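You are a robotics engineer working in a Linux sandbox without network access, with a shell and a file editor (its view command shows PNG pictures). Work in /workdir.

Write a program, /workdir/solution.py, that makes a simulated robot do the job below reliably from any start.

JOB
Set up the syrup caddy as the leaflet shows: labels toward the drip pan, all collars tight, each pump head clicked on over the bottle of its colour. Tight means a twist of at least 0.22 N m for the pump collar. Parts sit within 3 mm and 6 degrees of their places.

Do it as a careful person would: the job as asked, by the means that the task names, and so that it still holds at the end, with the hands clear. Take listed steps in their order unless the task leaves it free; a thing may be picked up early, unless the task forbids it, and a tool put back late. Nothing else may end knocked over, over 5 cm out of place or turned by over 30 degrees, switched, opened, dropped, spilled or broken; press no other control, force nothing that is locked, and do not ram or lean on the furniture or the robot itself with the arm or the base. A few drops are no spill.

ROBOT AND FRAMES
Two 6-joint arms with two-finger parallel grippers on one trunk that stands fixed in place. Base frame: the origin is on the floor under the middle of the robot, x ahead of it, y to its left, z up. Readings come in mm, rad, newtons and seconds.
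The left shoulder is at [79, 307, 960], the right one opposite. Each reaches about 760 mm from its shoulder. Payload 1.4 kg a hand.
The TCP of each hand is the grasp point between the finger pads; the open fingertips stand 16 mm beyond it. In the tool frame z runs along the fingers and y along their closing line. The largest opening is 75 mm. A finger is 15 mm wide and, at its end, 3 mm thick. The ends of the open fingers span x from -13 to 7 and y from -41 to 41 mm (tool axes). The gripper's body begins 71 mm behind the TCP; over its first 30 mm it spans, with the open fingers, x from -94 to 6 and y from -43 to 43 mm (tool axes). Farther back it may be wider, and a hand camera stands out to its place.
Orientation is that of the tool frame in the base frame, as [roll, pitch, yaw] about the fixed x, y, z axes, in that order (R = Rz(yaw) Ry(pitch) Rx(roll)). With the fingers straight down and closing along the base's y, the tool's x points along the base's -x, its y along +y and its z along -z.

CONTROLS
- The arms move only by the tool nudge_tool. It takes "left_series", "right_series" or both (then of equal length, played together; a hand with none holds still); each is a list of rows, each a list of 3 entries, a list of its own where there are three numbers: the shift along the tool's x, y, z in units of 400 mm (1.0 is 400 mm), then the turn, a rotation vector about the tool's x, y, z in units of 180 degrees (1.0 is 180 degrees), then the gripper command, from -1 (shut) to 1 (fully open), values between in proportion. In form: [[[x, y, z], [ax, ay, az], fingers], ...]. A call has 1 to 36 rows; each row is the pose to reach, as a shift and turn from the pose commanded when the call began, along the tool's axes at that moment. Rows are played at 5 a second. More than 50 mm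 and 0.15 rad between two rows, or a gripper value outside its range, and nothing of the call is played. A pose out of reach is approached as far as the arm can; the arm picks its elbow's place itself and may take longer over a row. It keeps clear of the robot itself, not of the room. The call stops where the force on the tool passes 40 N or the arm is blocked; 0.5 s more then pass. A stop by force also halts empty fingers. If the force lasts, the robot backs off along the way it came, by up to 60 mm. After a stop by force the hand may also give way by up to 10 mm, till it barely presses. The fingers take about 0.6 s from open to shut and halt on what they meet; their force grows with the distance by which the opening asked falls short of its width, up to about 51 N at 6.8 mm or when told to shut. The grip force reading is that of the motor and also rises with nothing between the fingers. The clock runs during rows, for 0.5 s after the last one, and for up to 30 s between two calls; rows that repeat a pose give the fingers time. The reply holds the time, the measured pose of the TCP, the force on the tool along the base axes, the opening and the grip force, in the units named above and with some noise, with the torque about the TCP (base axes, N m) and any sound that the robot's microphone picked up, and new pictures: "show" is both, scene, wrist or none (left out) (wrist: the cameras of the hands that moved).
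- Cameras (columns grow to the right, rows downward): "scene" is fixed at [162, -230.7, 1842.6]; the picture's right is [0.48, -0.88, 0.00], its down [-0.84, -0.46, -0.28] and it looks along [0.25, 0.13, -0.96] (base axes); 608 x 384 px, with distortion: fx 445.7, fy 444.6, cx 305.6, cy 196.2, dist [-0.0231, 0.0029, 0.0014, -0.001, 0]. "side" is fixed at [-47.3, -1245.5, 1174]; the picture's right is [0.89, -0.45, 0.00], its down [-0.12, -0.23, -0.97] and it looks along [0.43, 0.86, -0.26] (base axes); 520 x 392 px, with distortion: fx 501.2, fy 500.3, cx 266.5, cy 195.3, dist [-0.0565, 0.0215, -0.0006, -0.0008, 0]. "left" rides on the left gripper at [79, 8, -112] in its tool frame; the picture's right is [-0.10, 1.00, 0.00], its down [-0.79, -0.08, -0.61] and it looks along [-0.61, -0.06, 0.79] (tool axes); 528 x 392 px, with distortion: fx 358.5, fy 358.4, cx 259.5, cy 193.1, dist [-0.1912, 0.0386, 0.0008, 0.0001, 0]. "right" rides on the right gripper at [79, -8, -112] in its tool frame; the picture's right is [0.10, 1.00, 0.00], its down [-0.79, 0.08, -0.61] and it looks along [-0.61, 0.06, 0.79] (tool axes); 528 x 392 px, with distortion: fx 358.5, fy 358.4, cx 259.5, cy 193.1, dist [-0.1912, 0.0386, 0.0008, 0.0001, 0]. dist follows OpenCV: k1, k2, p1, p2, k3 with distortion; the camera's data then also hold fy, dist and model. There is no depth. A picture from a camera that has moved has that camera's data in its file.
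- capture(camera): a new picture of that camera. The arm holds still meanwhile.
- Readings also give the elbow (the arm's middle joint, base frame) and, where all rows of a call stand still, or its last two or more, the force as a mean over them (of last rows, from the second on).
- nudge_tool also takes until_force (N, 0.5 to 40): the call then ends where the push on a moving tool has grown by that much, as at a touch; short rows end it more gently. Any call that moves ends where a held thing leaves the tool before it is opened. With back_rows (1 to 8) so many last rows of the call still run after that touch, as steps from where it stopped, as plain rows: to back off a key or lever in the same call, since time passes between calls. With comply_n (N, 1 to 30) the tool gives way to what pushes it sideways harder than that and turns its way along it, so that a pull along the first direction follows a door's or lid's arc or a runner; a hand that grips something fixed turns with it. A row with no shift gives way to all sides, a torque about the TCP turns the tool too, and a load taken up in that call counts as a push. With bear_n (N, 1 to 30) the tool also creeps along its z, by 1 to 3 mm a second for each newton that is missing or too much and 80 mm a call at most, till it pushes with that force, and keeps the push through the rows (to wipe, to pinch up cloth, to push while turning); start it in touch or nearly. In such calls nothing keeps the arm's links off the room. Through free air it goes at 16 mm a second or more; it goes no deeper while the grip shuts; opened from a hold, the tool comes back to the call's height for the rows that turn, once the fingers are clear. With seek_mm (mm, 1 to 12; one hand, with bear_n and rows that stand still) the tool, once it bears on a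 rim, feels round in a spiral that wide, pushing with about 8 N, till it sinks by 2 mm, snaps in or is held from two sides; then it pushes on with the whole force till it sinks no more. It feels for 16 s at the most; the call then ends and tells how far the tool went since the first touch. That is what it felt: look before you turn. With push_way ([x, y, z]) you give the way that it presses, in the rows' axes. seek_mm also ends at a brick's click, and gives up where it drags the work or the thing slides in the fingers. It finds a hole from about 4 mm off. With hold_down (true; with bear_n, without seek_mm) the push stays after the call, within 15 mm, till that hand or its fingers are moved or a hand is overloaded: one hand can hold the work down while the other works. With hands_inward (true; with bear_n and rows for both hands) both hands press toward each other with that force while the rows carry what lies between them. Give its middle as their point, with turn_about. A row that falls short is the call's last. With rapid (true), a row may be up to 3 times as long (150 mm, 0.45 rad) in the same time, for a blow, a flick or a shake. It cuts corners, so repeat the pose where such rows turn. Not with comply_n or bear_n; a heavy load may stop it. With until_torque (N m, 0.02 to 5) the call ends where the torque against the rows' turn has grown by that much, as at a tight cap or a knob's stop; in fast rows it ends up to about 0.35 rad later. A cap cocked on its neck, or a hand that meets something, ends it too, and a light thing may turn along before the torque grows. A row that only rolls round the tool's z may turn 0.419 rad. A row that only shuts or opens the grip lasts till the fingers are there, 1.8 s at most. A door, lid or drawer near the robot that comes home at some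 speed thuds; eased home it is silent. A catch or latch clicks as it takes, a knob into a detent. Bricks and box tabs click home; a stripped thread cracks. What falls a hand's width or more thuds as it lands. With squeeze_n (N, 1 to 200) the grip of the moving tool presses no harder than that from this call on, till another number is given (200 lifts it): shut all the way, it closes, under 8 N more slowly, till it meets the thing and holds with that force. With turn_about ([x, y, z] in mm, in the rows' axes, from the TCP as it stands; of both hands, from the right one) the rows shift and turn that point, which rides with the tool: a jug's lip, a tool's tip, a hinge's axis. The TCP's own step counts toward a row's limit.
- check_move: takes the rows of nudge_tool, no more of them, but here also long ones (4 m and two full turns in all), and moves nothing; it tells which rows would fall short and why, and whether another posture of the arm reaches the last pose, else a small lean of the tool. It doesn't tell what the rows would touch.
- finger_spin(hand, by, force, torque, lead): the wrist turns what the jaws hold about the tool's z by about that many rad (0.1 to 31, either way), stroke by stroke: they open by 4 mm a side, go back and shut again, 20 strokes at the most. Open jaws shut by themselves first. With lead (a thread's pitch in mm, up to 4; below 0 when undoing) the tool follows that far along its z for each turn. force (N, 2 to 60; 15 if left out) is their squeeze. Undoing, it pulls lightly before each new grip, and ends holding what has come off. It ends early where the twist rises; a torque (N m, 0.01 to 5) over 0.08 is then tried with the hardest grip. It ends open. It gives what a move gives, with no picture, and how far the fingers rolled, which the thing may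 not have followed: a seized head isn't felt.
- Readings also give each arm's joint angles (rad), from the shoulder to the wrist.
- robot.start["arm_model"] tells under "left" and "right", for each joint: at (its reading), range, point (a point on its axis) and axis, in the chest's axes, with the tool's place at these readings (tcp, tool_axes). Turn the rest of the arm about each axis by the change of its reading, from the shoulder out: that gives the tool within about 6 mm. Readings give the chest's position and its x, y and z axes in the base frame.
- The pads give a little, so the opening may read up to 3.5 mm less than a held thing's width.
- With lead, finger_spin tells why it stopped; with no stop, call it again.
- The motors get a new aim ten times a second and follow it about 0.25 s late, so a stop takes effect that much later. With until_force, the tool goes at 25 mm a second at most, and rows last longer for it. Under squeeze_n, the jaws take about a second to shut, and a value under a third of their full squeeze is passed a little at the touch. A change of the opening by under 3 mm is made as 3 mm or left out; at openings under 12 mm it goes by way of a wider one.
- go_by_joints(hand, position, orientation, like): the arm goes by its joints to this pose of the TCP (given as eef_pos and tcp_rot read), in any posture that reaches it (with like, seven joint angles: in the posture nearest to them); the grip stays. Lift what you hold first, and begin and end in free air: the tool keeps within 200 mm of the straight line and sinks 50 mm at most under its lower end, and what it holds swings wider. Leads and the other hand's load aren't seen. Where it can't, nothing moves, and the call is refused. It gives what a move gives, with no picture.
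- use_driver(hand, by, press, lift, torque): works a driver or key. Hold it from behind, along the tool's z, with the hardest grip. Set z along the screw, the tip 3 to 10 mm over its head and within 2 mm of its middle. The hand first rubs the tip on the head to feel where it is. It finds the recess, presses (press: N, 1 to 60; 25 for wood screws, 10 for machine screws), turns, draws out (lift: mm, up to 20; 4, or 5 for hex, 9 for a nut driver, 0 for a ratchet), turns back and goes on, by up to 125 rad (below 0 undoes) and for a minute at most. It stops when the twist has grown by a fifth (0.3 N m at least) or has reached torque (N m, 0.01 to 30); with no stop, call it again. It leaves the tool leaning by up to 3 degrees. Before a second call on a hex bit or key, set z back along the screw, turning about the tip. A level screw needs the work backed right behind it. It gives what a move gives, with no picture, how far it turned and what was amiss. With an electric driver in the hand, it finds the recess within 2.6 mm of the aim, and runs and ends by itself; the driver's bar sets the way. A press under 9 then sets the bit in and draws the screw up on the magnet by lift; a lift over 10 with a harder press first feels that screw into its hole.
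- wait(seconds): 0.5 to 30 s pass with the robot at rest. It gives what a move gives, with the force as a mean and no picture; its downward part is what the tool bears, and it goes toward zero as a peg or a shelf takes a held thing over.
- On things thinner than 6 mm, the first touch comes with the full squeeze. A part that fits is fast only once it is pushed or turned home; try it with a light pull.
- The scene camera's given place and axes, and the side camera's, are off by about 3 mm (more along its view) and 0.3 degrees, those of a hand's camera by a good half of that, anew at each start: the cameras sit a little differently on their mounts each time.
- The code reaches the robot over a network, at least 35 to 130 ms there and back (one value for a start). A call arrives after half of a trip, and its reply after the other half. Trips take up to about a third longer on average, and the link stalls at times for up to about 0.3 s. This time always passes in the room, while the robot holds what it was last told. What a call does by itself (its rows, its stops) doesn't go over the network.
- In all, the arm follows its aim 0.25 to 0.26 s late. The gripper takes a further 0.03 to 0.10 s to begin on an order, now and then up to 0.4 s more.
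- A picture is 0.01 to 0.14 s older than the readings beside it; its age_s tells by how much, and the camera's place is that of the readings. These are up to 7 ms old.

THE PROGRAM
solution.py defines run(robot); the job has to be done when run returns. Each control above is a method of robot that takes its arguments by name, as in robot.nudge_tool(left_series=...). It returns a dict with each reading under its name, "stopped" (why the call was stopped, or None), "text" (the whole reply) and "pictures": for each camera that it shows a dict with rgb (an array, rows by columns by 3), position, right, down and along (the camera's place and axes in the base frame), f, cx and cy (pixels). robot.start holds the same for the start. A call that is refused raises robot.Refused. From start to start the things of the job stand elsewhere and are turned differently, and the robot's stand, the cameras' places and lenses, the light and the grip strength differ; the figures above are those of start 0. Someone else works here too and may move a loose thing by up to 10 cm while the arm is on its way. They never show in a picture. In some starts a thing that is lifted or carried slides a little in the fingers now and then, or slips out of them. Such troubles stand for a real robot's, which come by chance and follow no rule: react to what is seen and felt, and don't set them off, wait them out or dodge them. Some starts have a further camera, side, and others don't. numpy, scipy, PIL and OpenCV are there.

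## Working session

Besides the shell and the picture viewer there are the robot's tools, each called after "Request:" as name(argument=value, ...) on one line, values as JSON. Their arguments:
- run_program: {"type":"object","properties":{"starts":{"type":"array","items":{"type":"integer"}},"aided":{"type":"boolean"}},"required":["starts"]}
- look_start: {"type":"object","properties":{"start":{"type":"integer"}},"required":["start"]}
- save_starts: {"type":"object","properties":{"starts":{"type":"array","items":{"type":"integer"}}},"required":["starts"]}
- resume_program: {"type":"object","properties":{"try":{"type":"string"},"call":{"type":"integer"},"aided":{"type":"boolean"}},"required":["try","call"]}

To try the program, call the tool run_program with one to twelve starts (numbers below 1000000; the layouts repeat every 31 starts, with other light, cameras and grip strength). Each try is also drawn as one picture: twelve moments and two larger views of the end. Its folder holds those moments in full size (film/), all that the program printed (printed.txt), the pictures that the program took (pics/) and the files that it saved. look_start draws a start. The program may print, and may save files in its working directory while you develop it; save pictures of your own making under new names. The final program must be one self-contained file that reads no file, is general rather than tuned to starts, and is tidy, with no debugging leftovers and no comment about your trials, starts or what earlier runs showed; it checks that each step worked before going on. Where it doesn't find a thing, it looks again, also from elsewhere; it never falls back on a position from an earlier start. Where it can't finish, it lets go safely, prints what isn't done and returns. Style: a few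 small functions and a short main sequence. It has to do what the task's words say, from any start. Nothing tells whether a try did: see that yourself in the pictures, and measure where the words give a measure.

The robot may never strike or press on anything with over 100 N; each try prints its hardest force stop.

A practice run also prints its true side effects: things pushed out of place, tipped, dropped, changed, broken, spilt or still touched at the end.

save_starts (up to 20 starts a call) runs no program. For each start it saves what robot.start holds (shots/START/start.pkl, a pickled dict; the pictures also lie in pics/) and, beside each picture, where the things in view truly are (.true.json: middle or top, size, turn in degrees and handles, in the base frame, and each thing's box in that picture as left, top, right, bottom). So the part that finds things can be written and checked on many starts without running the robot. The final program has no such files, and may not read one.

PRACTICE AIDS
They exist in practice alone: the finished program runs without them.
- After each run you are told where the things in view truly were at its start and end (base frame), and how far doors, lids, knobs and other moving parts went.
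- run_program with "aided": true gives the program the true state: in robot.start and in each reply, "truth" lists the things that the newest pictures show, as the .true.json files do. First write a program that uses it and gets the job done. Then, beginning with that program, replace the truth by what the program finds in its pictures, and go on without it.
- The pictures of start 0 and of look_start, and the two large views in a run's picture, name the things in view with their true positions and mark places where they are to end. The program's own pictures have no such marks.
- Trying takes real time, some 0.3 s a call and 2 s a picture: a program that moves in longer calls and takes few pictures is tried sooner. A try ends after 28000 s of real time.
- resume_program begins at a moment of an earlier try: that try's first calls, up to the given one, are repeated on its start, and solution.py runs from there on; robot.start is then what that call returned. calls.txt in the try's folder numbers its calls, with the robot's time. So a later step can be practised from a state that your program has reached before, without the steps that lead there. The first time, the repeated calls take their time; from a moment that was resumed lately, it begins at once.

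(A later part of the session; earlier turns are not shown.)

```bash
cd /workdir && python3 - <<'E'
from PIL import Image
import glob
fs=['746_scene','749_left','752_scene','754_left','756_left','766_scene','769_left','772_scene','774_left']
ims=[Image.open(f'runs/025_start206/pics/{f}.png').convert('RGB') for f in fs]
W=Image.new('RGB',(608*3,392*3))
for i,im in enumerate(ims): W.paste(im,((i%3)*608,(i//3)*392))
W.save('v206.png')
E
tail -60 runs/025_start206/calls.txt | cut -c1-220; ls runs/025_start206
```

```text
656 1250.7 s nudge_tool
657 1251.7 s nudge_tool
658 1252.9 s nudge_tool
659 1253.8 s nudge_tool
660 1254.8 s nudge_tool
661 1256.9 s nudge_tool
662 1258.5 s nudge_tool
663 1261.7 s nudge_tool
664 1264.8 s nudge_tool
665 1265.7 s go_by_joints
666 1266.6 s nudge_tool
667 1267.8 s nudge_tool
668 1269.7 s nudge_tool
669 1269.8 s capture
670 1277.2 s nudge_tool
671 1280.5 s nudge_tool
672 1280.6 s capture
673 1282.5 s nudge_tool
674 1282.5 s capture
675 1284.4 s nudge_tool
676 1286.0 s nudge_tool
677 1287.7 s nudge_tool
678 1290.4 s nudge_tool
679 1291.2 s go_by_joints
680 1292.1 s nudge_tool
681 1293.3 s nudge_tool
682 1295.2 s nudge_tool
683 1298.0 s nudge_tool
684 1301.0 s nudge_tool
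685 1301.0 s capture
686 1305.4 s nudge_tool
687 1308.9 s nudge_tool
688 1309.0 s capture
689 1312.4 s nudge_tool
690 1315.5 s nudge_tool
691 1315.6 s capture
692 1322.4 s nudge_tool
693 1322.4 s capture
694 1324.4 s nudge_tool
695 1324.5 s capture
696 1326.4 s nudge_tool
697 1327.6 s nudge_tool
698 1329.3 s nudge_tool
699 1336.3 s nudge_tool
700 1337.3 s nudge_tool
701 1338.5 s nudge_tool
702 1340.4 s nudge_tool
703 1343.2 s nudge_tool
704 1348.3 s nudge_tool
705 1348.3 s capture
706 1352.0 s nudge_tool
707 1357.2 s nudge_tool
708 1357.3 s capture
709 1360.6 s nudge_tool
710 1365.2 s nudge_tool
711 1365.3 s capture
712 1373.2 s nudge_tool
713 1373.3 s capture
714 1376.5 s nudge_tool
715 1381.1 s nudge_tool
calls.txt
film
film.png
pics
printed.txt
solution.py
```

View /workdir/v206.png

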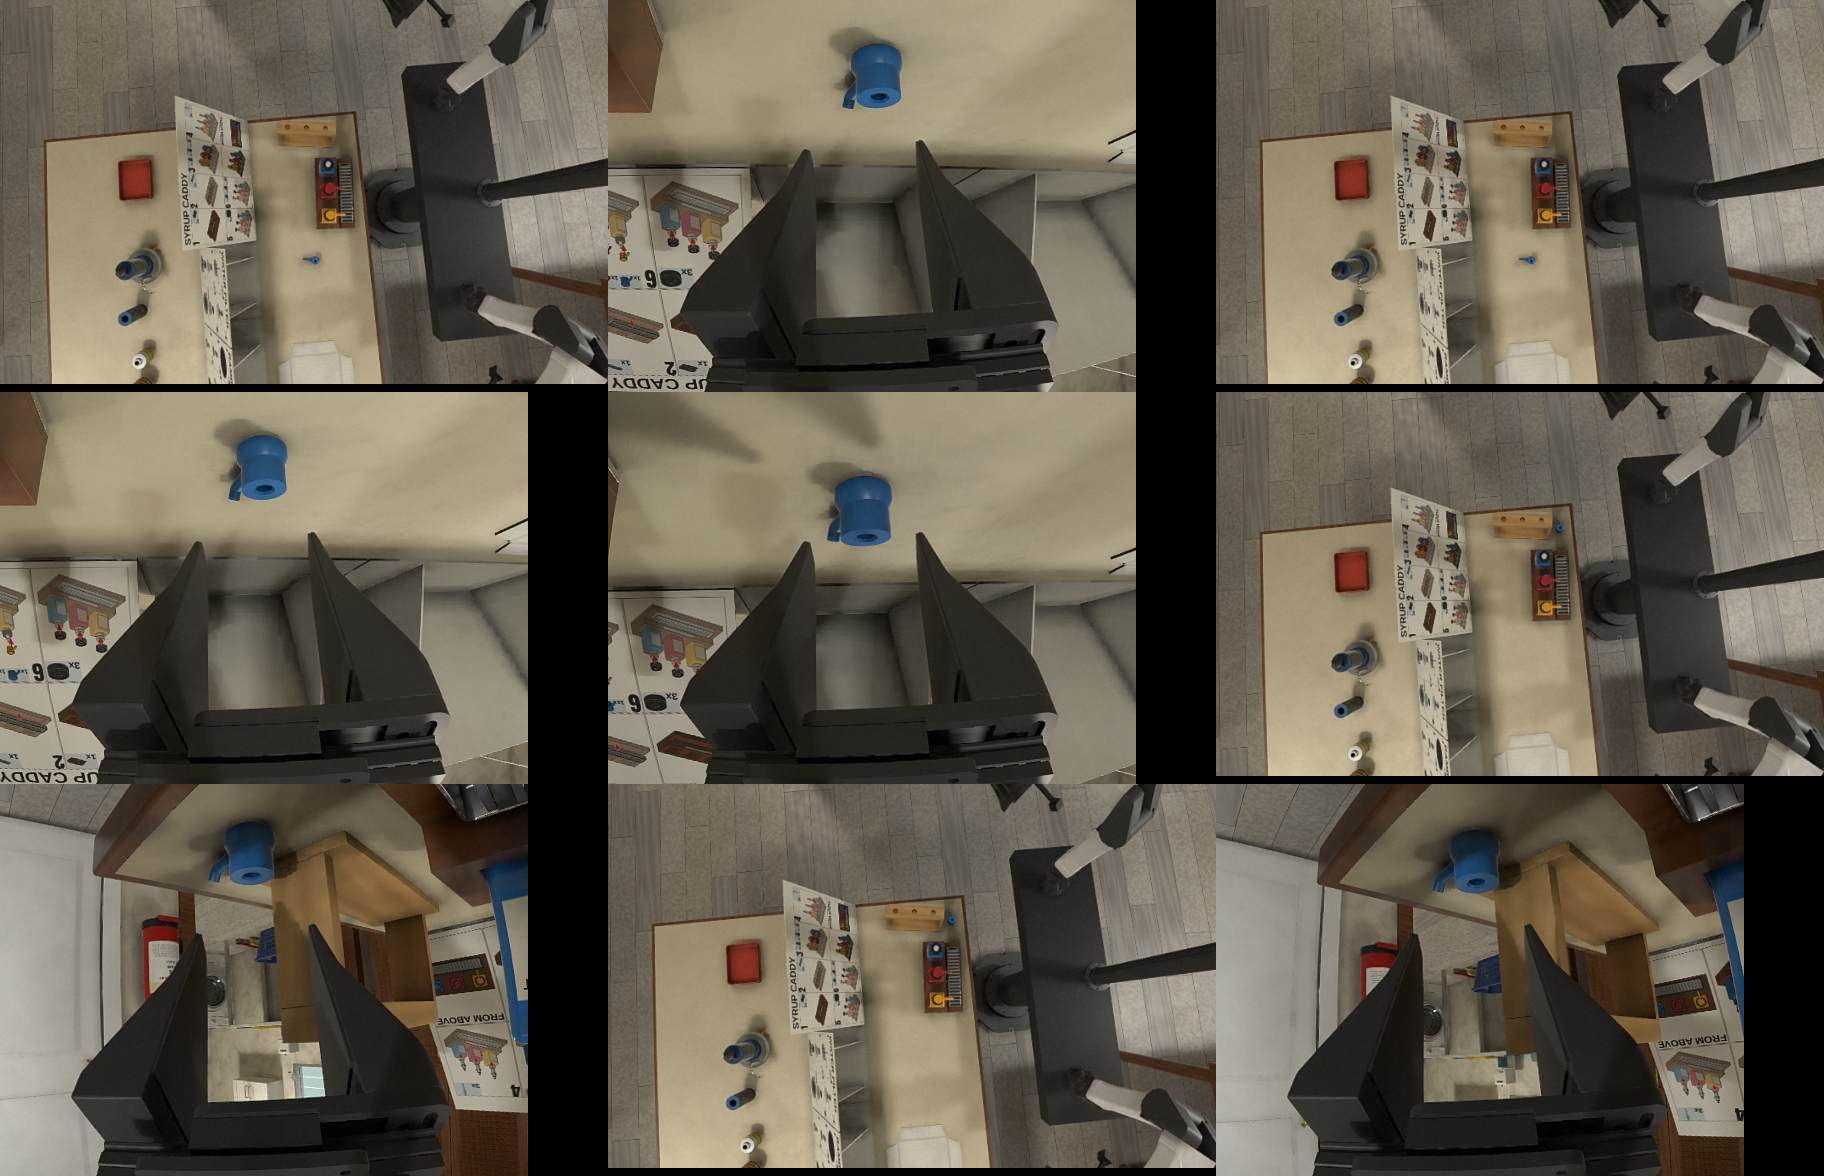

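```bash
cd /workdir && cat src/10_geometry.py src/20_shapes.py
```

```text
"""Sets up the syrup caddy: drip pan, bottles, pumps, collars and heads, in the leaflet's order.

Shape models of the parts are fitted to the pictures. One Kalman filter holds the poses of the parts
together with the errors of the arms and cameras. Every step is checked by sight or feel, and is
started afresh if it fails. The job itself is at the end of the file. Lengths are in mm, angles in rad.
"""
from collections import namedtuple
from contextlib import contextmanager, suppress
from functools import cached_property, partial

import cv2
import numpy as np
from numpy.linalg import inv, norm
from scipy.sparse.csgraph import dijkstra
from scipy.spatial.transform import Rotation

TABLE = 740.0
UP = np.array([0.0, 0.0, 1.0])
DEG = np.pi / 180


# ---------------------------------------------------------------- poses

def pose(turn=None, place=(0, 0, 0)):
    T = np.eye(4)
    T[:3, 3] = place
    if turn is not None:
        T[:3, :3] = turn
    return T


def rot(vector):
    return cv2.Rodrigues(np.asarray(vector, float))[0]


def twist(x):
    return pose(rot(x[3:]), x[:3])


def untwist(T):
    return np.r_[T[:3, 3], Rotation.from_matrix(T[:3, :3]).as_rotvec()]


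def flat(x=0.0, y=0.0, z=0.0, yaw=0.0):
    return pose(rot(UP * yaw), (x, y, z))


def quarter(turns):
    return flat(yaw=turns * np.pi / 2)


def shifted(T, by):
    return pose(None, by) @ T


def yaw_of(T):
    return np.arctan2(-T[0, 1], T[1, 1])


def wrap(angle):
    return (angle + np.pi) % (2 * np.pi) - np.pi


def carry(T, points):
    return points @ T[:3, :3].T + T[:3, 3]


def unit(v):
    return v / np.maximum(norm(v, axis=-1, keepdims=True), 1e-9)


def adjoint(T):
    """Takes a small twist in the frame T to the parent frame."""
    R = T[:3, :3]
    return np.block([[R, np.cross(T[:3, 3], R.T).T], [np.zeros((3, 3)), R]])


def between(A, B, step, turn):
    """Evenly spaced poses after A up to B, no farther apart than step and turn."""
    d = untwist(inv(A) @ B)
    n = int(np.ceil(max(norm(d[:3]) / step, norm(d[3:]) / turn, 1e-6)))
    return [A @ twist(d * k / n) for k in range(1, n + 1)]


def pointing(place, yaw, tilt):
    """A tool pose whose fingers lean from straight down toward the heading yaw."""
    return pose(rot(UP * yaw) @ rot([0, -tilt, 0]) @ np.diag([-1.0, 1.0, -1.0]), place)


# ---------------------------------------------------------------- the arms' kinematics

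SIDES = {"left": 1, "right": -1}
LOW = np.array([-2.583, -1.536, 0.45, -1.536, 0.035, -2.059])
HIGH = np.array([3.019, 2.059, 3.054, 1.536, 3.107, 2.059])
REST = np.array([0, 0, 1, 1, 1, 0]) * np.pi / 2
JOINT_PLACES = np.array([[60, 300, 920], [80, 300, 960], [80, 300, 1224],
                         [325, 300, 1284], [325, 300, 1210], [325, 300, 1175]], float)


def forward(s, q):
    """The tool's pose and the joints' screws (6 x 6, base frame) for the arm on side s."""
    axes = np.array([[0, 0, -s], [0, 1, 0], [0, 1, 0], [0, 1, 0], [s, 0, 0], [0, 0, s]], float)
    T, places, ways = np.eye(4), [], []
    for place, axis, angle in zip(JOINT_PLACES * [1, s, 1], axes, q - REST):
        places.append(carry(T, place))
        ways.append(T[:3, :3] @ axis)
        R = rot(axis * angle)
        T = T @ pose(R, place - R @ place)
    return T @ pointing((281, 300 * s, 1043.7), 0, 0), np.c_[np.cross(places, ways), ways].T


def inverse(s, T):
    """The joint angles for a tool pose; out of reach, the elbow's angle falls below its range."""
    x, z = T[:3, 0], T[:3, 2]
    wrist = T[:3, 3] - 44 * x - 166.3 * z - [60, 300 * s, 960]
    heading = np.arctan2(wrist[1], wrist[0])
    out = np.array([np.cos(heading), np.sin(heading), 0])
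    pitch = np.arctan2(-z @ out, -z[2])
    lean = np.arcsin(np.clip(z[1] * out[0] - z[0] * out[1], -1, 1))
    far, high = np.hypot(*wrist[:2]) - 20 + 74 * np.sin(pitch), wrist[2] + 74 * np.cos(pitch)
    upper, lower = 264, np.hypot(245, 60)
    bend = np.arccos(np.clip((far ** 2 + high ** 2 - upper ** 2 - lower ** 2) / (2 * upper * lower), -1, 1))
    q2 = np.arctan2(far, high) - np.arctan2(lower * np.sin(bend), upper + lower * np.cos(bend))
    q3 = bend + np.arctan2(60, 245)
    ahead = out * np.cos(pitch) - UP * np.sin(pitch)
    roll = np.arctan2(np.linalg.det([ahead, x, z]), -ahead @ x)
    return np.array([-s * heading, q2, q3, pitch + np.pi - q2 - q3, s * lean + np.pi / 2, s * roll])


# ---------------------------------------------------------------- shapes of the parts

def box(x, y, z0, z1, a, b, corner=0.0, fillet=0.0):
    """An upright prism about (x, y) with half widths a and b."""
    return x, y, z0, z1, a, b, corner, fillet


def rod(z0, z1, radius, fillet=0.0):
    return box(0, 0, z0, z1, radius, radius, radius, fillet)


def line(a, b, radius=0.0):
    """Edge samples: place, direction and the radius by which the edge is rounded."""
    a, b = np.array(a, float), np.array(b, float)
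    n = max(2, int(norm(b - a)))
    return np.c_[a + np.outer((np.arange(n) + 0.5) / n, b - a), np.tile(unit(b - a), (n, 1)), np.full(n, radius)]


def moved(T, edges):
    return np.c_[carry(T, edges[:, :3]), edges[:, 3:6] @ T[:3, :3].T, edges[:, 6]]


def ring(x, y, z, a, b, corner=0.0, radius=0.0):
    parts = []
    for k in range(4):
        p, q = (a - corner, b - corner) if k % 2 == 0 else (b - corner, a - corner)
        n = int(corner * np.pi / 2)
        t = (np.arange(n) + 0.5) / max(n, 1) * np.pi / 2
        c, s = np.cos(t), np.sin(t)
        E = np.c_[p + corner * c, q + corner * s, 0 * t, -s, c, 0 * t, np.full(n, radius)]
        if q > 0.5:
            E = np.vstack([line((p + corner, -q, 0), (p + corner, q, 0), radius), E])
        parts.append(moved(flat(x, y, z, k * np.pi / 2), E))
    return np.vstack(parts)


def edges_of(x, y, z0, z1, a, b, corner, fillet):
    corners = sorted({(x + i * (a - corner), y + j * (b - corner)) for i in (-1, 1) for j in (-1, 1)})
    rings = [ring(x, y, z, a - fillet, b - fillet, corner - fillet, fillet) for z in (z0 + fillet, z1 - fillet)]
    return np.vstack(rings + [line((*c, z0 + fillet), (*c, z1 - fillet), corner) for c in corners])


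def panel(y, x, z0, z1):
    corners = [(x, y, z0), (-x, y, z0), (-x, y, z1), (x, y, z1)]
    return np.vstack([line(corners[i - 1], corners[i]) for i in range(4)])


class Shape:
    def __init__(self, solids, marks=(), plain=(), keep=None):
        """The edges of the solids and the marks show in pictures; plain solids only take up room."""
        self.solids = np.array([*solids, *plain], float)
        self.edges = np.vstack([edges_of(*s) for s in solids] + list(marks))
        if keep:
            self.edges = self.edges[keep(*self.edges[:, :3].T)]
        self.hulls = [np.vstack([ring(x, y, z, a, b, corner)[::3, :3] for z in (z0, z1)])
                      for x, y, z0, z1, a, b, corner, _ in self.solids]
        x, y, z0, z1, a, b = self.solids.T[:6]
        low, high = np.c_[x - a, y - b, z0].min(0), np.c_[x + a, y + b, z1].max(0)
        self.middle, self.radius = (low + high) / 2, norm(high - low) / 2

    @cached_property
    def footprint(self):
        return np.vstack([np.vstack(self.hulls)[::4] * [k, k, 0] for k in (1, 0.4)]) + 7.5 * UP

    def distance(self, points):
        """Signed distance of points from the surface."""
        nearest = np.inf
        for x, y, z0, z1, a, b, corner, fillet in self.solids:
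            u, v = np.abs(points[..., 0] - x) - a + corner, np.abs(points[..., 1] - y) - b + corner
            u = np.hypot(np.maximum(u, 0), np.maximum(v, 0)) + np.minimum(np.maximum(u, v), 0) - corner + fillet
            v = np.abs(points[..., 2] - (z0 + z1) / 2) - (z1 - z0) / 2 + fillet
            d = np.hypot(np.maximum(u, 0), np.maximum(v, 0)) + np.minimum(np.maximum(u, v), 0) - fillet
            nearest = np.minimum(nearest, d)
        return nearest

    def hides(self, points, eye):
        ways = unit(eye - points)
        along = ((self.middle - points) * ways).sum(1)
        near = norm(points + ways * np.maximum(along, 0)[:, None] - self.middle, axis=1) < self.radius
        first = np.maximum(along - self.radius, 0)[near, None]
        steps = first + np.linspace(0, 1, 40) ** 1.6 * (along[near, None] + self.radius - first)
        near[near] = self.distance(points[near, None] + ways[near, None] * steps[..., None]).min(1) < -0.4
        return near

    def outline(self, eye, every):
        """Places and directions of the edges and silhouettes that the eye sees."""
        E = self.edges[::every]
        across = unit(np.cross(E[:, 3:6], E[:, :3] - eye))
        round_ = E[:, 6] > 0
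        E, across = np.vstack([E, E[round_]]), np.vstack([across, -across[round_]])
        points = E[:, :3] + across * E[:, 6:]
        real = (E[:, 6] == 0) | (self.distance(points + 0.5 * across) > 0.48)
        real[real] = ~self.hides(points[real], eye)
        return points[real], E[real, 3:6]


class Toppled(Shape):
    def __init__(self, upright, T):
        """A shape that lies at the pose T."""
        self.upright, self.back = upright, inv(T)
        self.edges, self.hulls = moved(T, upright.edges), [carry(T, hull) for hull in upright.hulls]
        self.middle, self.radius = carry(T, upright.middle), upright.radius

    def distance(self, points):
        return self.upright.distance(carry(self.back, points))


def bottle_shape(half, corner):
    return Shape([box(0, 0, 1.2, 106.3, half, half, corner, corner), rod(106.3, 109.5, 15), rod(118, 126.1, 13)],
                 [ring(0, 0, 126.1, 8.2, 8.2, 8.2), line((0, 0, 110), (0, 0, 118), 12.3)], [rod(109, 119, 12.3)])


POCKETS = {"yellow": (-78, 28, 12), "red": (0, 28, 12), "blue": (78, 28, 12)}
RECESS = (0, -38, 12)
LYING = pose(rot([-np.pi / 2, 0, 0]), (0, -53.8, 22.6))
SHAPES = {
    "caddy": Shape([box(0, 28, 19, 42, 120, 37), box(0, 0, 0, 19, 120, 65)],
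                   [ring(x, y, 42, 24, 24) for x, y, _ in POCKETS.values()]
                   + [ring(0, -38, 19, 101.5, 20.6), panel(-9.2, 55, 26.9, 40.2)],
                   [box(0, 28, 0, 42, 120, 37)], lambda x, y, z: (z > 4) & ((y < -8.9) | (abs(z - 19) > 0.1))),
    "pan": Shape([box(0, 0, 0, 18, 100.2, 20, 6)],
                 [line((x + d, -16, 17.7), (x + d, 16, 17.7)) for x in range(-88, 89, 11) for d in (-1.6, 1.6)],
                 keep=lambda x, y, z: z > 1),
    "bottle": bottle_shape(22.6, 3.5),
    "squeezed bottle": bottle_shape(22.0, 3.9),
    "lying bottle": Toppled(bottle_shape(22.6, 3.5), LYING),
    "rack": Shape([box(0, 0, 92, 112, 95, 20), box(0, 0, 0, 8, 95, 35)] + [box(x, 0, 8, 92, 5, 20) for x in (-90, 90)],
                  keep=lambda x, y, z: (z > 2) & ((abs(x) < 94.9) | (abs(z - 92) > 0.1))),
    "pump": Shape([rod(0, 70, 2.6), rod(72, 100, 7.5), rod(100, 102.5, 12.1), rod(102.5, 122.3, 7), rod(122.3, 134, 4)],
                  keep=lambda x, y, z: (z < 67) | (z > 71)),
    "collar": Shape([rod(0, 15.5, 17.55)], [ring(0, 0, 15.5, 7.5, 7.5, 7.5)]),
    "head": Shape([rod(0, 15, 11.4), rod(17, 25, 13.4, 1.7)],
                  [line((0, -15, 20), (0, -35, 19.5), 3.5), line((0, -37.3, 18), (0, -40.3, 12.5), 3.5)],
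                  [rod(14, 18, 11.4), box(0, -25, 16.7, 22.9, 3.1, 14, 3.1, 3.1), box(0, -39, 12, 20, 2, 2, 2)],
                  lambda x, y, z: (y < -14) | (z < 14) | (z > 18.8)),
}
```

```bash
cd /workdir && cat src/30_belief.py src/40_find.py
```

```text
# ---------------------------------------------------------------- what is known, and how well

class Belief:
    """A Kalman filter over slots of six numbers each."""

    def __init__(self, slots=30):
        self.x, self.P = np.zeros(6 * slots), np.zeros((6 * slots, 6 * slots))
        self.free = [slice(6 * k, 6 * k + 6) for k in range(slots)]

    def slot(self, spread):
        slot = self.free.pop()
        self.fade(slot, spread, 0)
        return slot

    def fade(self, slot, spread, keep):
        """Keeps that share of what is known of a slot; the rest falls back to zero with that spread."""
        self.x[slot] *= keep
        self.P[slot] *= keep
        self.P[:, slot] *= keep
        self.loosen(slot, np.multiply(spread, np.sqrt(1 - keep ** 2)))

    def loosen(self, slot, spread):
        self.P[slot, slot] += np.diag(np.square(spread))

    def update(self, G, info, pull):
        """Takes in a measurement of G x, given by its information matrix and vector."""
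        PG = self.P @ G.T
        gain = PG @ inv(np.eye(6) + info @ G @ PG)
        self.x += gain @ pull
        self.P -= gain @ info @ PG.T
        self.P = (self.P + self.P.T) / 2


def spread(place, height, lean, yaw):
    return np.array([place, place, height, lean, lean, yaw])


class Frame:
    """A frame whose pose on its parent (or in the base frame) is estimated."""

    def __init__(self, belief, T, doubt, parent=None):
        self.belief, self.slot, self.guess, self.parent = belief, belief.slot(doubt), T, parent
        self.table = np.array([0.07, -0.17, 5.05])

    @property
    def lost(self):
        return self.guess is None or bool(self.parent and self.parent.lost)

    def put(self, T, doubt, parent=None):
        self.guess, self.parent = T, parent
        self.belief.fade(self.slot, doubt, 0)

    def local(self):
        return self.guess @ twist(self.belief.x[self.slot])

    def pose(self):
        return self.parent.pose() @ self.local() if self.parent else self.local()

    def jacobian(self):
        J = self.parent.jacobian() if self.parent else np.zeros((6, len(self.belief.x)))
        J[:, self.slot] += adjoint(self.pose())
        return J

    def relative(self, other):
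        """The pose in another frame, and how a small twist of it depends on the belief."""
        T = self.pose()
        return inv(other.pose()) @ T, adjoint(inv(T)) @ (self.jacobian() - other.jacobian())


SEEN = {"caddy": 0.42, "rack": 0.38, "pan": 0.38, "bottle": 0.28, "pump": 0.27, "collar": 0.38, "head": 0.42}


class Thing(Frame):
    def __init__(self, belief, kind, colour=None):
        super().__init__(belief, None, np.zeros(6))
        self.kind, self.form, self.colour = kind, kind, colour
        self.name = f"{colour} {kind}" if colour else kind
        self.last_place = self.last_seat = self.agreement = None
        self.faces, self.clicked = np.zeros(4), False

    @property
    def shape(self):
        return SHAPES["squeezed bottle" if self.kind == "bottle" and isinstance(self.parent, Arm) else self.form]

    @property
    def base(self):
        """The part that stands on the table and bears this one."""
        return self.parent.base if isinstance(self.parent, Thing) else self

    @property
    def missing(self):
        """Whether the last picture showed its place without it."""
        return self.agreement is not None and self.agreement < SEEN[self.kind]

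    def note_seat(self):
        if isinstance(self.parent, Thing):
            self.last_seat = self.parent, self.local()

    def lose(self):
        self.note_seat()
        self.last_place = self.pose()[:2, 3]
        self.guess = self.parent = self.agreement = None
        self.form = self.kind

    def rests_on(self, other):
        return self is other or isinstance(self.parent, Thing) and self.parent.rests_on(other)


# ---------------------------------------------------------------- measuring in pictures

FINGER = np.array([[6.5, 0, 15], [6.5, 3, 15], [-4, 0, 15], [-4, 3, 15], [7, 0, -62], [7, 26, -50], [7, 25, -70],
                   [-52, 0, -34], [-52, 14, -34], [-62, 0, -62]], float)
Fit = namedtuple("Fit", "twist info pull agreement share")


def sample(image, uv):
    uv = uv.astype(np.float32)
    return cv2.remap(image, uv[..., 0], uv[..., 1], cv2.INTER_LINEAR, borderMode=cv2.BORDER_REPLICATE)


def blur(image, sigma):
    return cv2.GaussianBlur(image, (0, 0), sigma)


def camera_pose(data):
    return pose(Rotation.from_matrix(np.c_[data["right"], data["down"], data["along"]]).as_matrix(), data["position"])


class Picture:
    def __init__(self, data, camera, opening=None):
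        """A picture from the camera's frame; a hand's picture has the fingers in it at that opening."""
        self.data, self.camera = data, camera
        self.light = blur((data["rgb"].astype(np.float32) / 255 + 0.01) ** 2.2, 0.7)
        self.gain = 26 / (blur(self.light.mean(2), 4) + 0.006) ** 0.7
        self.clear = np.zeros(self.gain.shape, np.uint8)
        self.clear[3:-3, 3:-3] = 1
        if opening is not None:
            self.mask_fingers(opening)
        gx, gy = (cv2.Sobel(self.light, -1, k, 1 - k) * self.gain[..., None] / 8 for k in (1, 0))
        xx, xy, yy = (blur((a * b).sum(2), 0.6) for a, b in ((gx, gx), (gx, gy), (gy, gy)))
        self.grain = np.dstack([xx - yy, 2 * xy]) * (self.clear / (xx + yy + 2.5))[..., None]

    @cached_property
    def paints(self):
        return paints(self)

    def mask_fingers(self, opening):
        hand = np.zeros_like(self.clear)
        hand[int(self.data["cy"] + 105):] = 1
        for s in (-1, 1):
            uv = self.pixels(carry(inv(self.camera.local()), (FINGER + [0, opening / 2, 0]) * [1, s, 1]))
            cv2.fillConvexPoly(hand, cv2.convexHull(uv.astype(np.int32)), 1)
        self.clear[cv2.dilate(hand, np.ones((9, 9))) > 0] = 0

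    def pixels(self, points):
        """Where points, given in the camera's frame, show."""
        d = self.data
        k1, k2, p1, p2, k3 = d["dist"]
        depth = np.maximum(points[..., 2], 1.0)
        x, y = points[..., 0] / depth, points[..., 1] / depth
        r = np.minimum(x * x + y * y, 1.6)
        g = 1 + r * (k1 + r * (k2 + r * k3))
        return np.stack([d["f"] * (x * g + 2 * p1 * x * y + p2 * (r + 2 * x * x)) + d["cx"],
                         d["fy"] * (y * g + p1 * (r + 2 * y * y) + 2 * p2 * x * y) + d["cy"]], -1)

    def read(self, image, uv):
        """The nearest pixels' values; outside the picture, those of its border."""
        h, w = self.clear.shape
        return image[np.clip(uv[..., 1] + 0.5, 0, h - 1).astype(int), np.clip(uv[..., 0] + 0.5, 0, w - 1).astype(int)]

    def shows(self, T, points, others):
        """Which points of the frame T lie in the picture with nothing else before them."""
        seen = self.read(self.clear, self.pixels(carry(T, points))) > 0
        for shape, place in others:
            back = inv(place)
            seen[seen] = ~shape.hides(carry(back @ T, points[seen]), back[:3, 3])
        return seen

    def trace(self, shape, T, others, gap=2.0):
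        """The shape's visible outline at the pose T in the camera's frame, about every gap pixels."""
        every = max(1, int(gap * norm(carry(T, shape.middle)) / self.data["f"] + 0.5))
        points, ways = shape.outline(inv(T)[:3, 3], every)
        seen = self.shows(T, points, others)
        points, ways = points[seen], ways[seen]
        uv = self.pixels(carry(T, points))
        along = unit(self.pixels(carry(T, points + 0.2 * ways)) - uv)
        flow = np.stack([(self.pixels(carry(T @ twist(d), points)) - uv) / d.sum()
                         for d in np.diag(spread(0.1, 0.1, 1e-3, 1e-3))], -1)
        return uv, along[:, ::-1] * [-1, 1], flow, seen.mean() if len(seen) else 0

    def agreement(self, grain, uv, across):
        """From 0 for clutter toward 1 where the picture's edges run as the outline does."""
        g = self.read(grain, uv)
        return (g[..., 0] @ (across[:, 0] ** 2 - across[:, 1] ** 2) + g[..., 1] @ (2 * across.prod(1))) / len(across)

    def nearest_edges(self, uv, across, reach):
        """For each outline point, the offset of the likeliest edge across it and a weight."""
        s = np.arange(-reach - 1, reach + 1.01, 0.5)
        path = uv[:, None] + across[:, None] * s[:, None]
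        along = across[:, None, ::-1] * [-1, 1]
        v = sum(sample(self.light, path + k * along) for k in (-1, 0, 1)) / 3
        g = norm(v[:, 2:] - v[:, :-2], axis=2) * self.read(self.gain, uv)[:, None]
        a, b, c = g[:, :-2], g[:, 1:-1], g[:, 2:]
        score = ((b >= a) & (b > c) & (b > 1.2)) * np.sqrt(b) * np.exp(-(s[2:-2] / reach) ** 2)
        best = np.arange(len(uv)), score.argmax(1)
        a, b, c = a[best], b[best], c[best]
        return s[2:-2][best[1]] + 0.25 * (a - c) / np.minimum(a - 2 * b + c, -1e-6), (score[best] > 0) * b / (b + 4)


def search(picture, uv, across, flow, prior):
    """The twist, within the prior's doubt, that lays the outline best on the picture's edges."""
    every = 1 + len(uv) // 130
    uv, across, flow = uv[::every], across[::every], flow[::every]
    motion = np.einsum("nai,naj->ij", flow, flow) / len(uv)
    doubt = np.sqrt(np.trace(motion @ prior))
    rng, stiff, best = np.random.default_rng(0), inv(prior), np.zeros((1, 6))
    for size, count, sigma, keep in ((1e3, int(min(300 + 30 * doubt ** 2, 12000)), min(doubt / 2, 2.5), 30),
                                     (2.0, 1500, 1.2, 8), (0.8, 400, 0.5, 1)):
        root = np.linalg.cholesky(inv(stiff / 1.7 + motion / size ** 2))
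        tries = np.vstack([best, best[rng.integers(len(best), size=count)] + rng.normal(size=(count, 6)) @ root.T])
        moved = uv + (tries @ flow.reshape(-1, 6).T).reshape(len(tries), -1, 2)
        score = picture.agreement(blur(picture.grain, max(sigma, 0.5)), moved, across)
        best = tries[np.argsort(0.004 * ((tries @ stiff) * tries).sum(1) - score)[:keep]]
    return best[0]


def fit(picture, shape, T, prior, others=()):
    """Fits a shape to the picture's edges near the pose T (camera's frame)."""
    uv, across, flow, _ = picture.trace(shape, T, others)
    if len(uv) < 14:
        return None
    x, stiff = search(picture, uv, across, flow, prior), inv(prior)
    for reach in (3, 2, 1.5):
        uv, across, flow, share = picture.trace(shape, T @ twist(x), others)
        if len(uv) < 14:
            return None
        offset, weight = picture.nearest_edges(uv, across, reach)
        H = np.einsum("na,nai->ni", across, flow)
        offset = offset + H @ x
        for _ in range(5):
            w = weight / (1 + ((offset - H @ x) * 3 / reach) ** 2) ** 2 / (0.5 + len(uv) / 300)
            info, pull = H.T @ (H * w[:, None]), H.T @ (w * offset)
            x = np.linalg.solve(info + stiff, pull)
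    return Fit(x, info, pull, picture.agreement(picture.grain, uv, across), share)


def around(picture, thing, things):
    """The shapes of the other things, with their poses in the camera's frame."""
    back = inv(picture.camera.pose())
    return [(t.shape, back @ t.pose()) for t in things if t is not thing]


def measure(picture, thing, things, slide=None):
    """Corrects the belief by what the picture shows of a thing. Gives the agreement, None if out of view.

    slide is a further doubt about the thing; it is taken on only if it gives a clearly better fit.
    """
    belief, others = thing.belief, around(picture, thing, things)
    T, G = thing.relative(picture.camera)
    sight = np.r_[0.007 * (inv(T)[:3, 3] - thing.shape.middle), 0, 0, 0]
    floor = np.diag(spread(0.15, 0.15, 0.002, 0.002) ** 2) + np.outer(sight, sight)
    prior = G @ belief.P @ G.T + floor
    found = fit(picture, thing.shape, T, prior, others)
    if found is None or found.share < (0.1 if thing.kind == "caddy" else 0.3):
        return None
    if slide is not None:
        wide = fit(picture, thing.shape, T, prior + slide, others)
        if wide and wide.agreement > max(found.agreement + 0.1, 0.35):
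            belief.P[thing.slot, thing.slot] += slide
            found = wide
    if found.agreement > SEEN[thing.kind]:
        soften = inv(np.eye(6) + found.info @ floor)
        belief.update(G, soften @ found.info, soften @ found.pull)
    return found.agreement


# ---------------------------------------------------------------- finding parts by colour and silhouette

def band(v, low, high, soft):
    return np.clip(np.minimum(v - low, high - v) / soft + 0.5, 0, 1)


def ratios(picture):
    """For each pixel the logarithms of red over green, of blue over green, and of green."""
    r, g, b = np.log(blur(picture.data["rgb"].astype(np.float32), 0.6) + 8).transpose(2, 0, 1)
    return np.dstack([r - g, b - g, g])


def balance(picture, things):
    """Takes the bare table, where enough of it shows, as the camera's white card."""
    grid = np.array([[x, y, TABLE] for x in range(345, 590, 8) for y in range(-320, 130, 8)], float)
    back = inv(picture.camera.pose())
    grid = grid[picture.shows(back, grid, around(picture, None, things))]
    if len(grid) > 120:
        v = picture.read(ratios(picture), picture.pixels(carry(back, grid)))
        picture.camera.table = np.median(v[v[:, 2] >= np.median(v[:, 2])], 0)


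def paints(picture):
    """For each colour or material, how much each pixel looks like it."""
    red, blue, light = (ratios(picture) - picture.camera.table).astype(np.float32).transpose(2, 0, 1)
    hue, deep = np.arctan2(blue, red) / DEG, np.hypot(red, blue)
    grey = band(deep, -1, 0.26, 0.1) * np.maximum(band(blue - red, 0.075, 9, 0.06), band(light, -9, -0.75, 0.3))
    return {"red": band(hue, -12, 38, 10) * band(deep, 0.17, 9, 0.15),
            "blue": band(hue, 108, 160, 10) * band(deep, 0.25, 9, 0.12),
            "yellow": band(hue, -88, -46, 10) * band(deep, 0.27, 9, 0.25),
            "caddy": band(hue, -45, 20, 10) * band(deep, 0.1, 0.6, 0.08) * band(light, -9, -0.2, 0.2),
            "rack": band(hue, -72, -38, 10) * band(deep, 0.16, 0.55, 0.1),
            "collar": grey * band(light, -9, -0.1, 0.3),
            "pan": grey * band(blur(light, 2), -9, 0.1, 0.2),
            "pump": grey * band(light, -0.6, 9, 0.3),
            "table": band(deep, -1, 0.1, 0.08) * band(light, -0.85, 9, 0.3)}


YAWS = {"caddy": range(0, 180, 6), "rack": range(0, 180, 6), "pan": range(0, 180, 6), "bottle": range(0, 90, 15),
        "lying bottle": range(0, 180, 8), "head": range(0, 360, 15), "collar": (0,), "pump": (0,)}


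def disc(radius):
    return cv2.getStructuringElement(cv2.MORPH_ELLIPSE, (int(radius) * 2 + 1,) * 2)


def silhouette(size, polygons):
    mask = np.zeros(size, np.uint8)
    for points in polygons:
        cv2.fillConvexPoly(mask, cv2.convexHull(np.clip(points * 16, -1e5, 1e5).astype(np.int32)), 1, shift=4)
    return mask


def evidence(picture, group, others):
    """How much each pixel looks like a group of things and like their surroundings, where nothing else shows."""
    hulls = [carry(T, hull) for shape, T in others for hull in shape.hulls]
    polygons = [picture.pixels(hull) for hull in hulls if hull[:, 2].min() > 10]
    free = picture.clear > cv2.dilate(silhouette(picture.clear.shape, polygons), np.ones((3, 3)))
    paint, table = np.max([picture.paints[t.colour or t.kind] for t in group], 0), picture.paints["table"]
    return np.where(free[..., None], np.dstack([paint, (1 - paint + table) / 2]), [0.3, 0.7]).astype(np.float32)


def match(picture, shown, shape, poses, half, cell):
    """Slides the shape's silhouettes at some poses over the table, by up to half (x, y); gives the best match."""
    eye, middle = picture.camera.pose()[:3, 3], carry(poses[0], shape.middle)
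    pad = int((shape.radius + 1.5 * shape.middle[2] + 15) / cell)
    nx, ny = (int(h / cell) + pad for h in half)
    shifts = np.stack(np.meshgrid(np.arange(-nx, nx + 1), np.arange(-ny, ny + 1), [0]), -1)[:, :, 0] * cell
    plan = sample(shown, picture.pixels(carry(inv(picture.camera.pose()), middle + shifts)))
    plan[..., 0] = cv2.morphologyEx(plan[..., 0], cv2.MORPH_CLOSE, disc(8 / cell))
    scores = []
    for T in poses:
        rays = [carry(T, hull) - eye for hull in shape.hulls]
        shadows = [eye + ray * (middle[2] - eye[2]) / np.minimum(ray[:, 2:], -1) - middle for ray in rays]
        polygons = [shadow[:, :2] / cell + pad for shadow in shadows]
        body = silhouette((2 * pad + 1,) * 2, polygons)
        halo = cv2.dilate(body, disc(9 / cell)) - body
        if shape in (SHAPES["bottle"], SHAPES["lying bottle"]):
            body &= 1 - silhouette(body.shape, polygons[1:])
        scores.append(sum(cv2.matchTemplate(plan[..., k].copy(), (m / max(m.sum(), 1)).astype(np.float32), cv2.TM_CCORR)
                          for k, m in enumerate((body, halo))) - 1)
    k, i, j = np.unravel_index(np.argmax(scores), np.shape(scores))
    return scores[k][i, j], shifted(poses[k], shifts[pad + i, pad + j])


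def shows_neck(picture, T):
    """How much the neck's place of a bottle that lies at the pose T looks like white plastic."""
    neck = np.array([[x, y, 22.6] for x in (-7, 0, 7) for y in (60, 64, 68)])
    return picture.read(picture.paints["pump"], picture.pixels(carry(inv(picture.camera.pose()) @ T, neck))).mean()


def find(picture, form, group, others, low, high):
    """Likely places (score up to 2, form, pose) of a thing and its load on the table between two corners."""
    shown, shape, back = evidence(picture, group, others), SHAPES[form], inv(picture.camera.pose())

    def turned(place):
        return [flat(*place, TABLE, yaw * DEG) for yaw in YAWS[form]]

    tile = min(20 * (picture.camera.pose()[2, 3] - TABLE) / shape.middle[2], 200)
    xs, ys = (np.linspace(a, b, int((b - a) / tile) * 2 + 3) for a, b in zip(low, high))
    half, rough, found = (xs[1] - xs[0], ys[1] - ys[0]), [], []
    for x in xs[1::2]:
        for y in ys[1::2]:
            corners = np.array([[x + i * half[0], y + j * half[1], TABLE] for i in (-1, 0, 1) for j in (-1, 0, 1)])
            if picture.shows(back, corners + UP * shape.middle[2], ()).any():
                rough.append(match(picture, shown, shape, turned((x, y)), half, 4))
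    for score, T in sorted(rough, key=lambda v: -v[0])[:4]:
        score, T = match(picture, shown, shape, turned(T[:2, 3]), (15, 15), 3 if shape.radius > 100 else 1.5)
        for T in (T, T @ quarter(2))[:1 + (form in ("caddy", "lying bottle"))]:
            fitted = fit(picture, shape, back @ T, np.diag(spread(2.5, 0.2, 0.002, 0.07) ** 2), others)
            if fitted and score > 0.25:
                T = T @ twist(fitted.twist)
                no_neck = (1 - shows_neck(picture, T)) / 3 if form == "lying bottle" else 0
                found.append((score + fitted.agreement - no_neck, form, flat(*T[:2, 3], TABLE, yaw_of(T))))
    return found


def front_edge(picture):
    """Where the table begins."""
    grid = np.array([[[x, y, TABLE] for y in range(-250, 251, 10)] for x in range(390, 150, -2)], float)
    bare = picture.read(picture.paints["table"], picture.pixels(carry(inv(picture.camera.pose()), grid))).mean(1)
    return grid[np.argmax(bare < bare.min() + 0.25), 0, 0] - 8


# ---------------------------------------------------------------- the bottles' labels

LABEL = np.array([[x, -22.8, z] for x in (-13, 13) for z in range(48, 75, 3)]
                 + [[x, -22.8, 50] for x in (-10, -7, 7, 10)], float)
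BESIDE_LABEL = np.array([[x, -22.8, z] for x in (-12, -6, 0, 6, 12) for z in (36, 94)], float)


def facing(T):
    """How squarely a camera sees the front of a bottle that has the pose T in its frame."""
    return unit(carry(T, LABEL.mean(0))) @ T[:3, 1]


def read_faces(picture, bottle, things):
    """Adds up, for each face of a bottle, the evidence that it bears the label."""
    others = around(picture, bottle, things)
    for k in range(4):
        T = inv(picture.camera.pose()) @ bottle.pose() @ quarter(k)
        if facing(T) > 0.25:
            on, beside = (picture.read(picture.paints[bottle.colour], picture.pixels(carry(T, points)))
                          [picture.shows(T, points, others)] for points in (LABEL, BESIDE_LABEL))
            if len(on) > 8 and len(beside) > 3:
                bottle.faces[k] += facing(T) * (beside.mean() - 2 * on.mean())


def label_candidates(bottle):
    """The faces that may bear the label."""
    best = bottle.faces.max()
    return [k for k in range(4) if bottle.faces[k] > max(best - 0.4, -0.2) or bottle.faces[k] == best]
```

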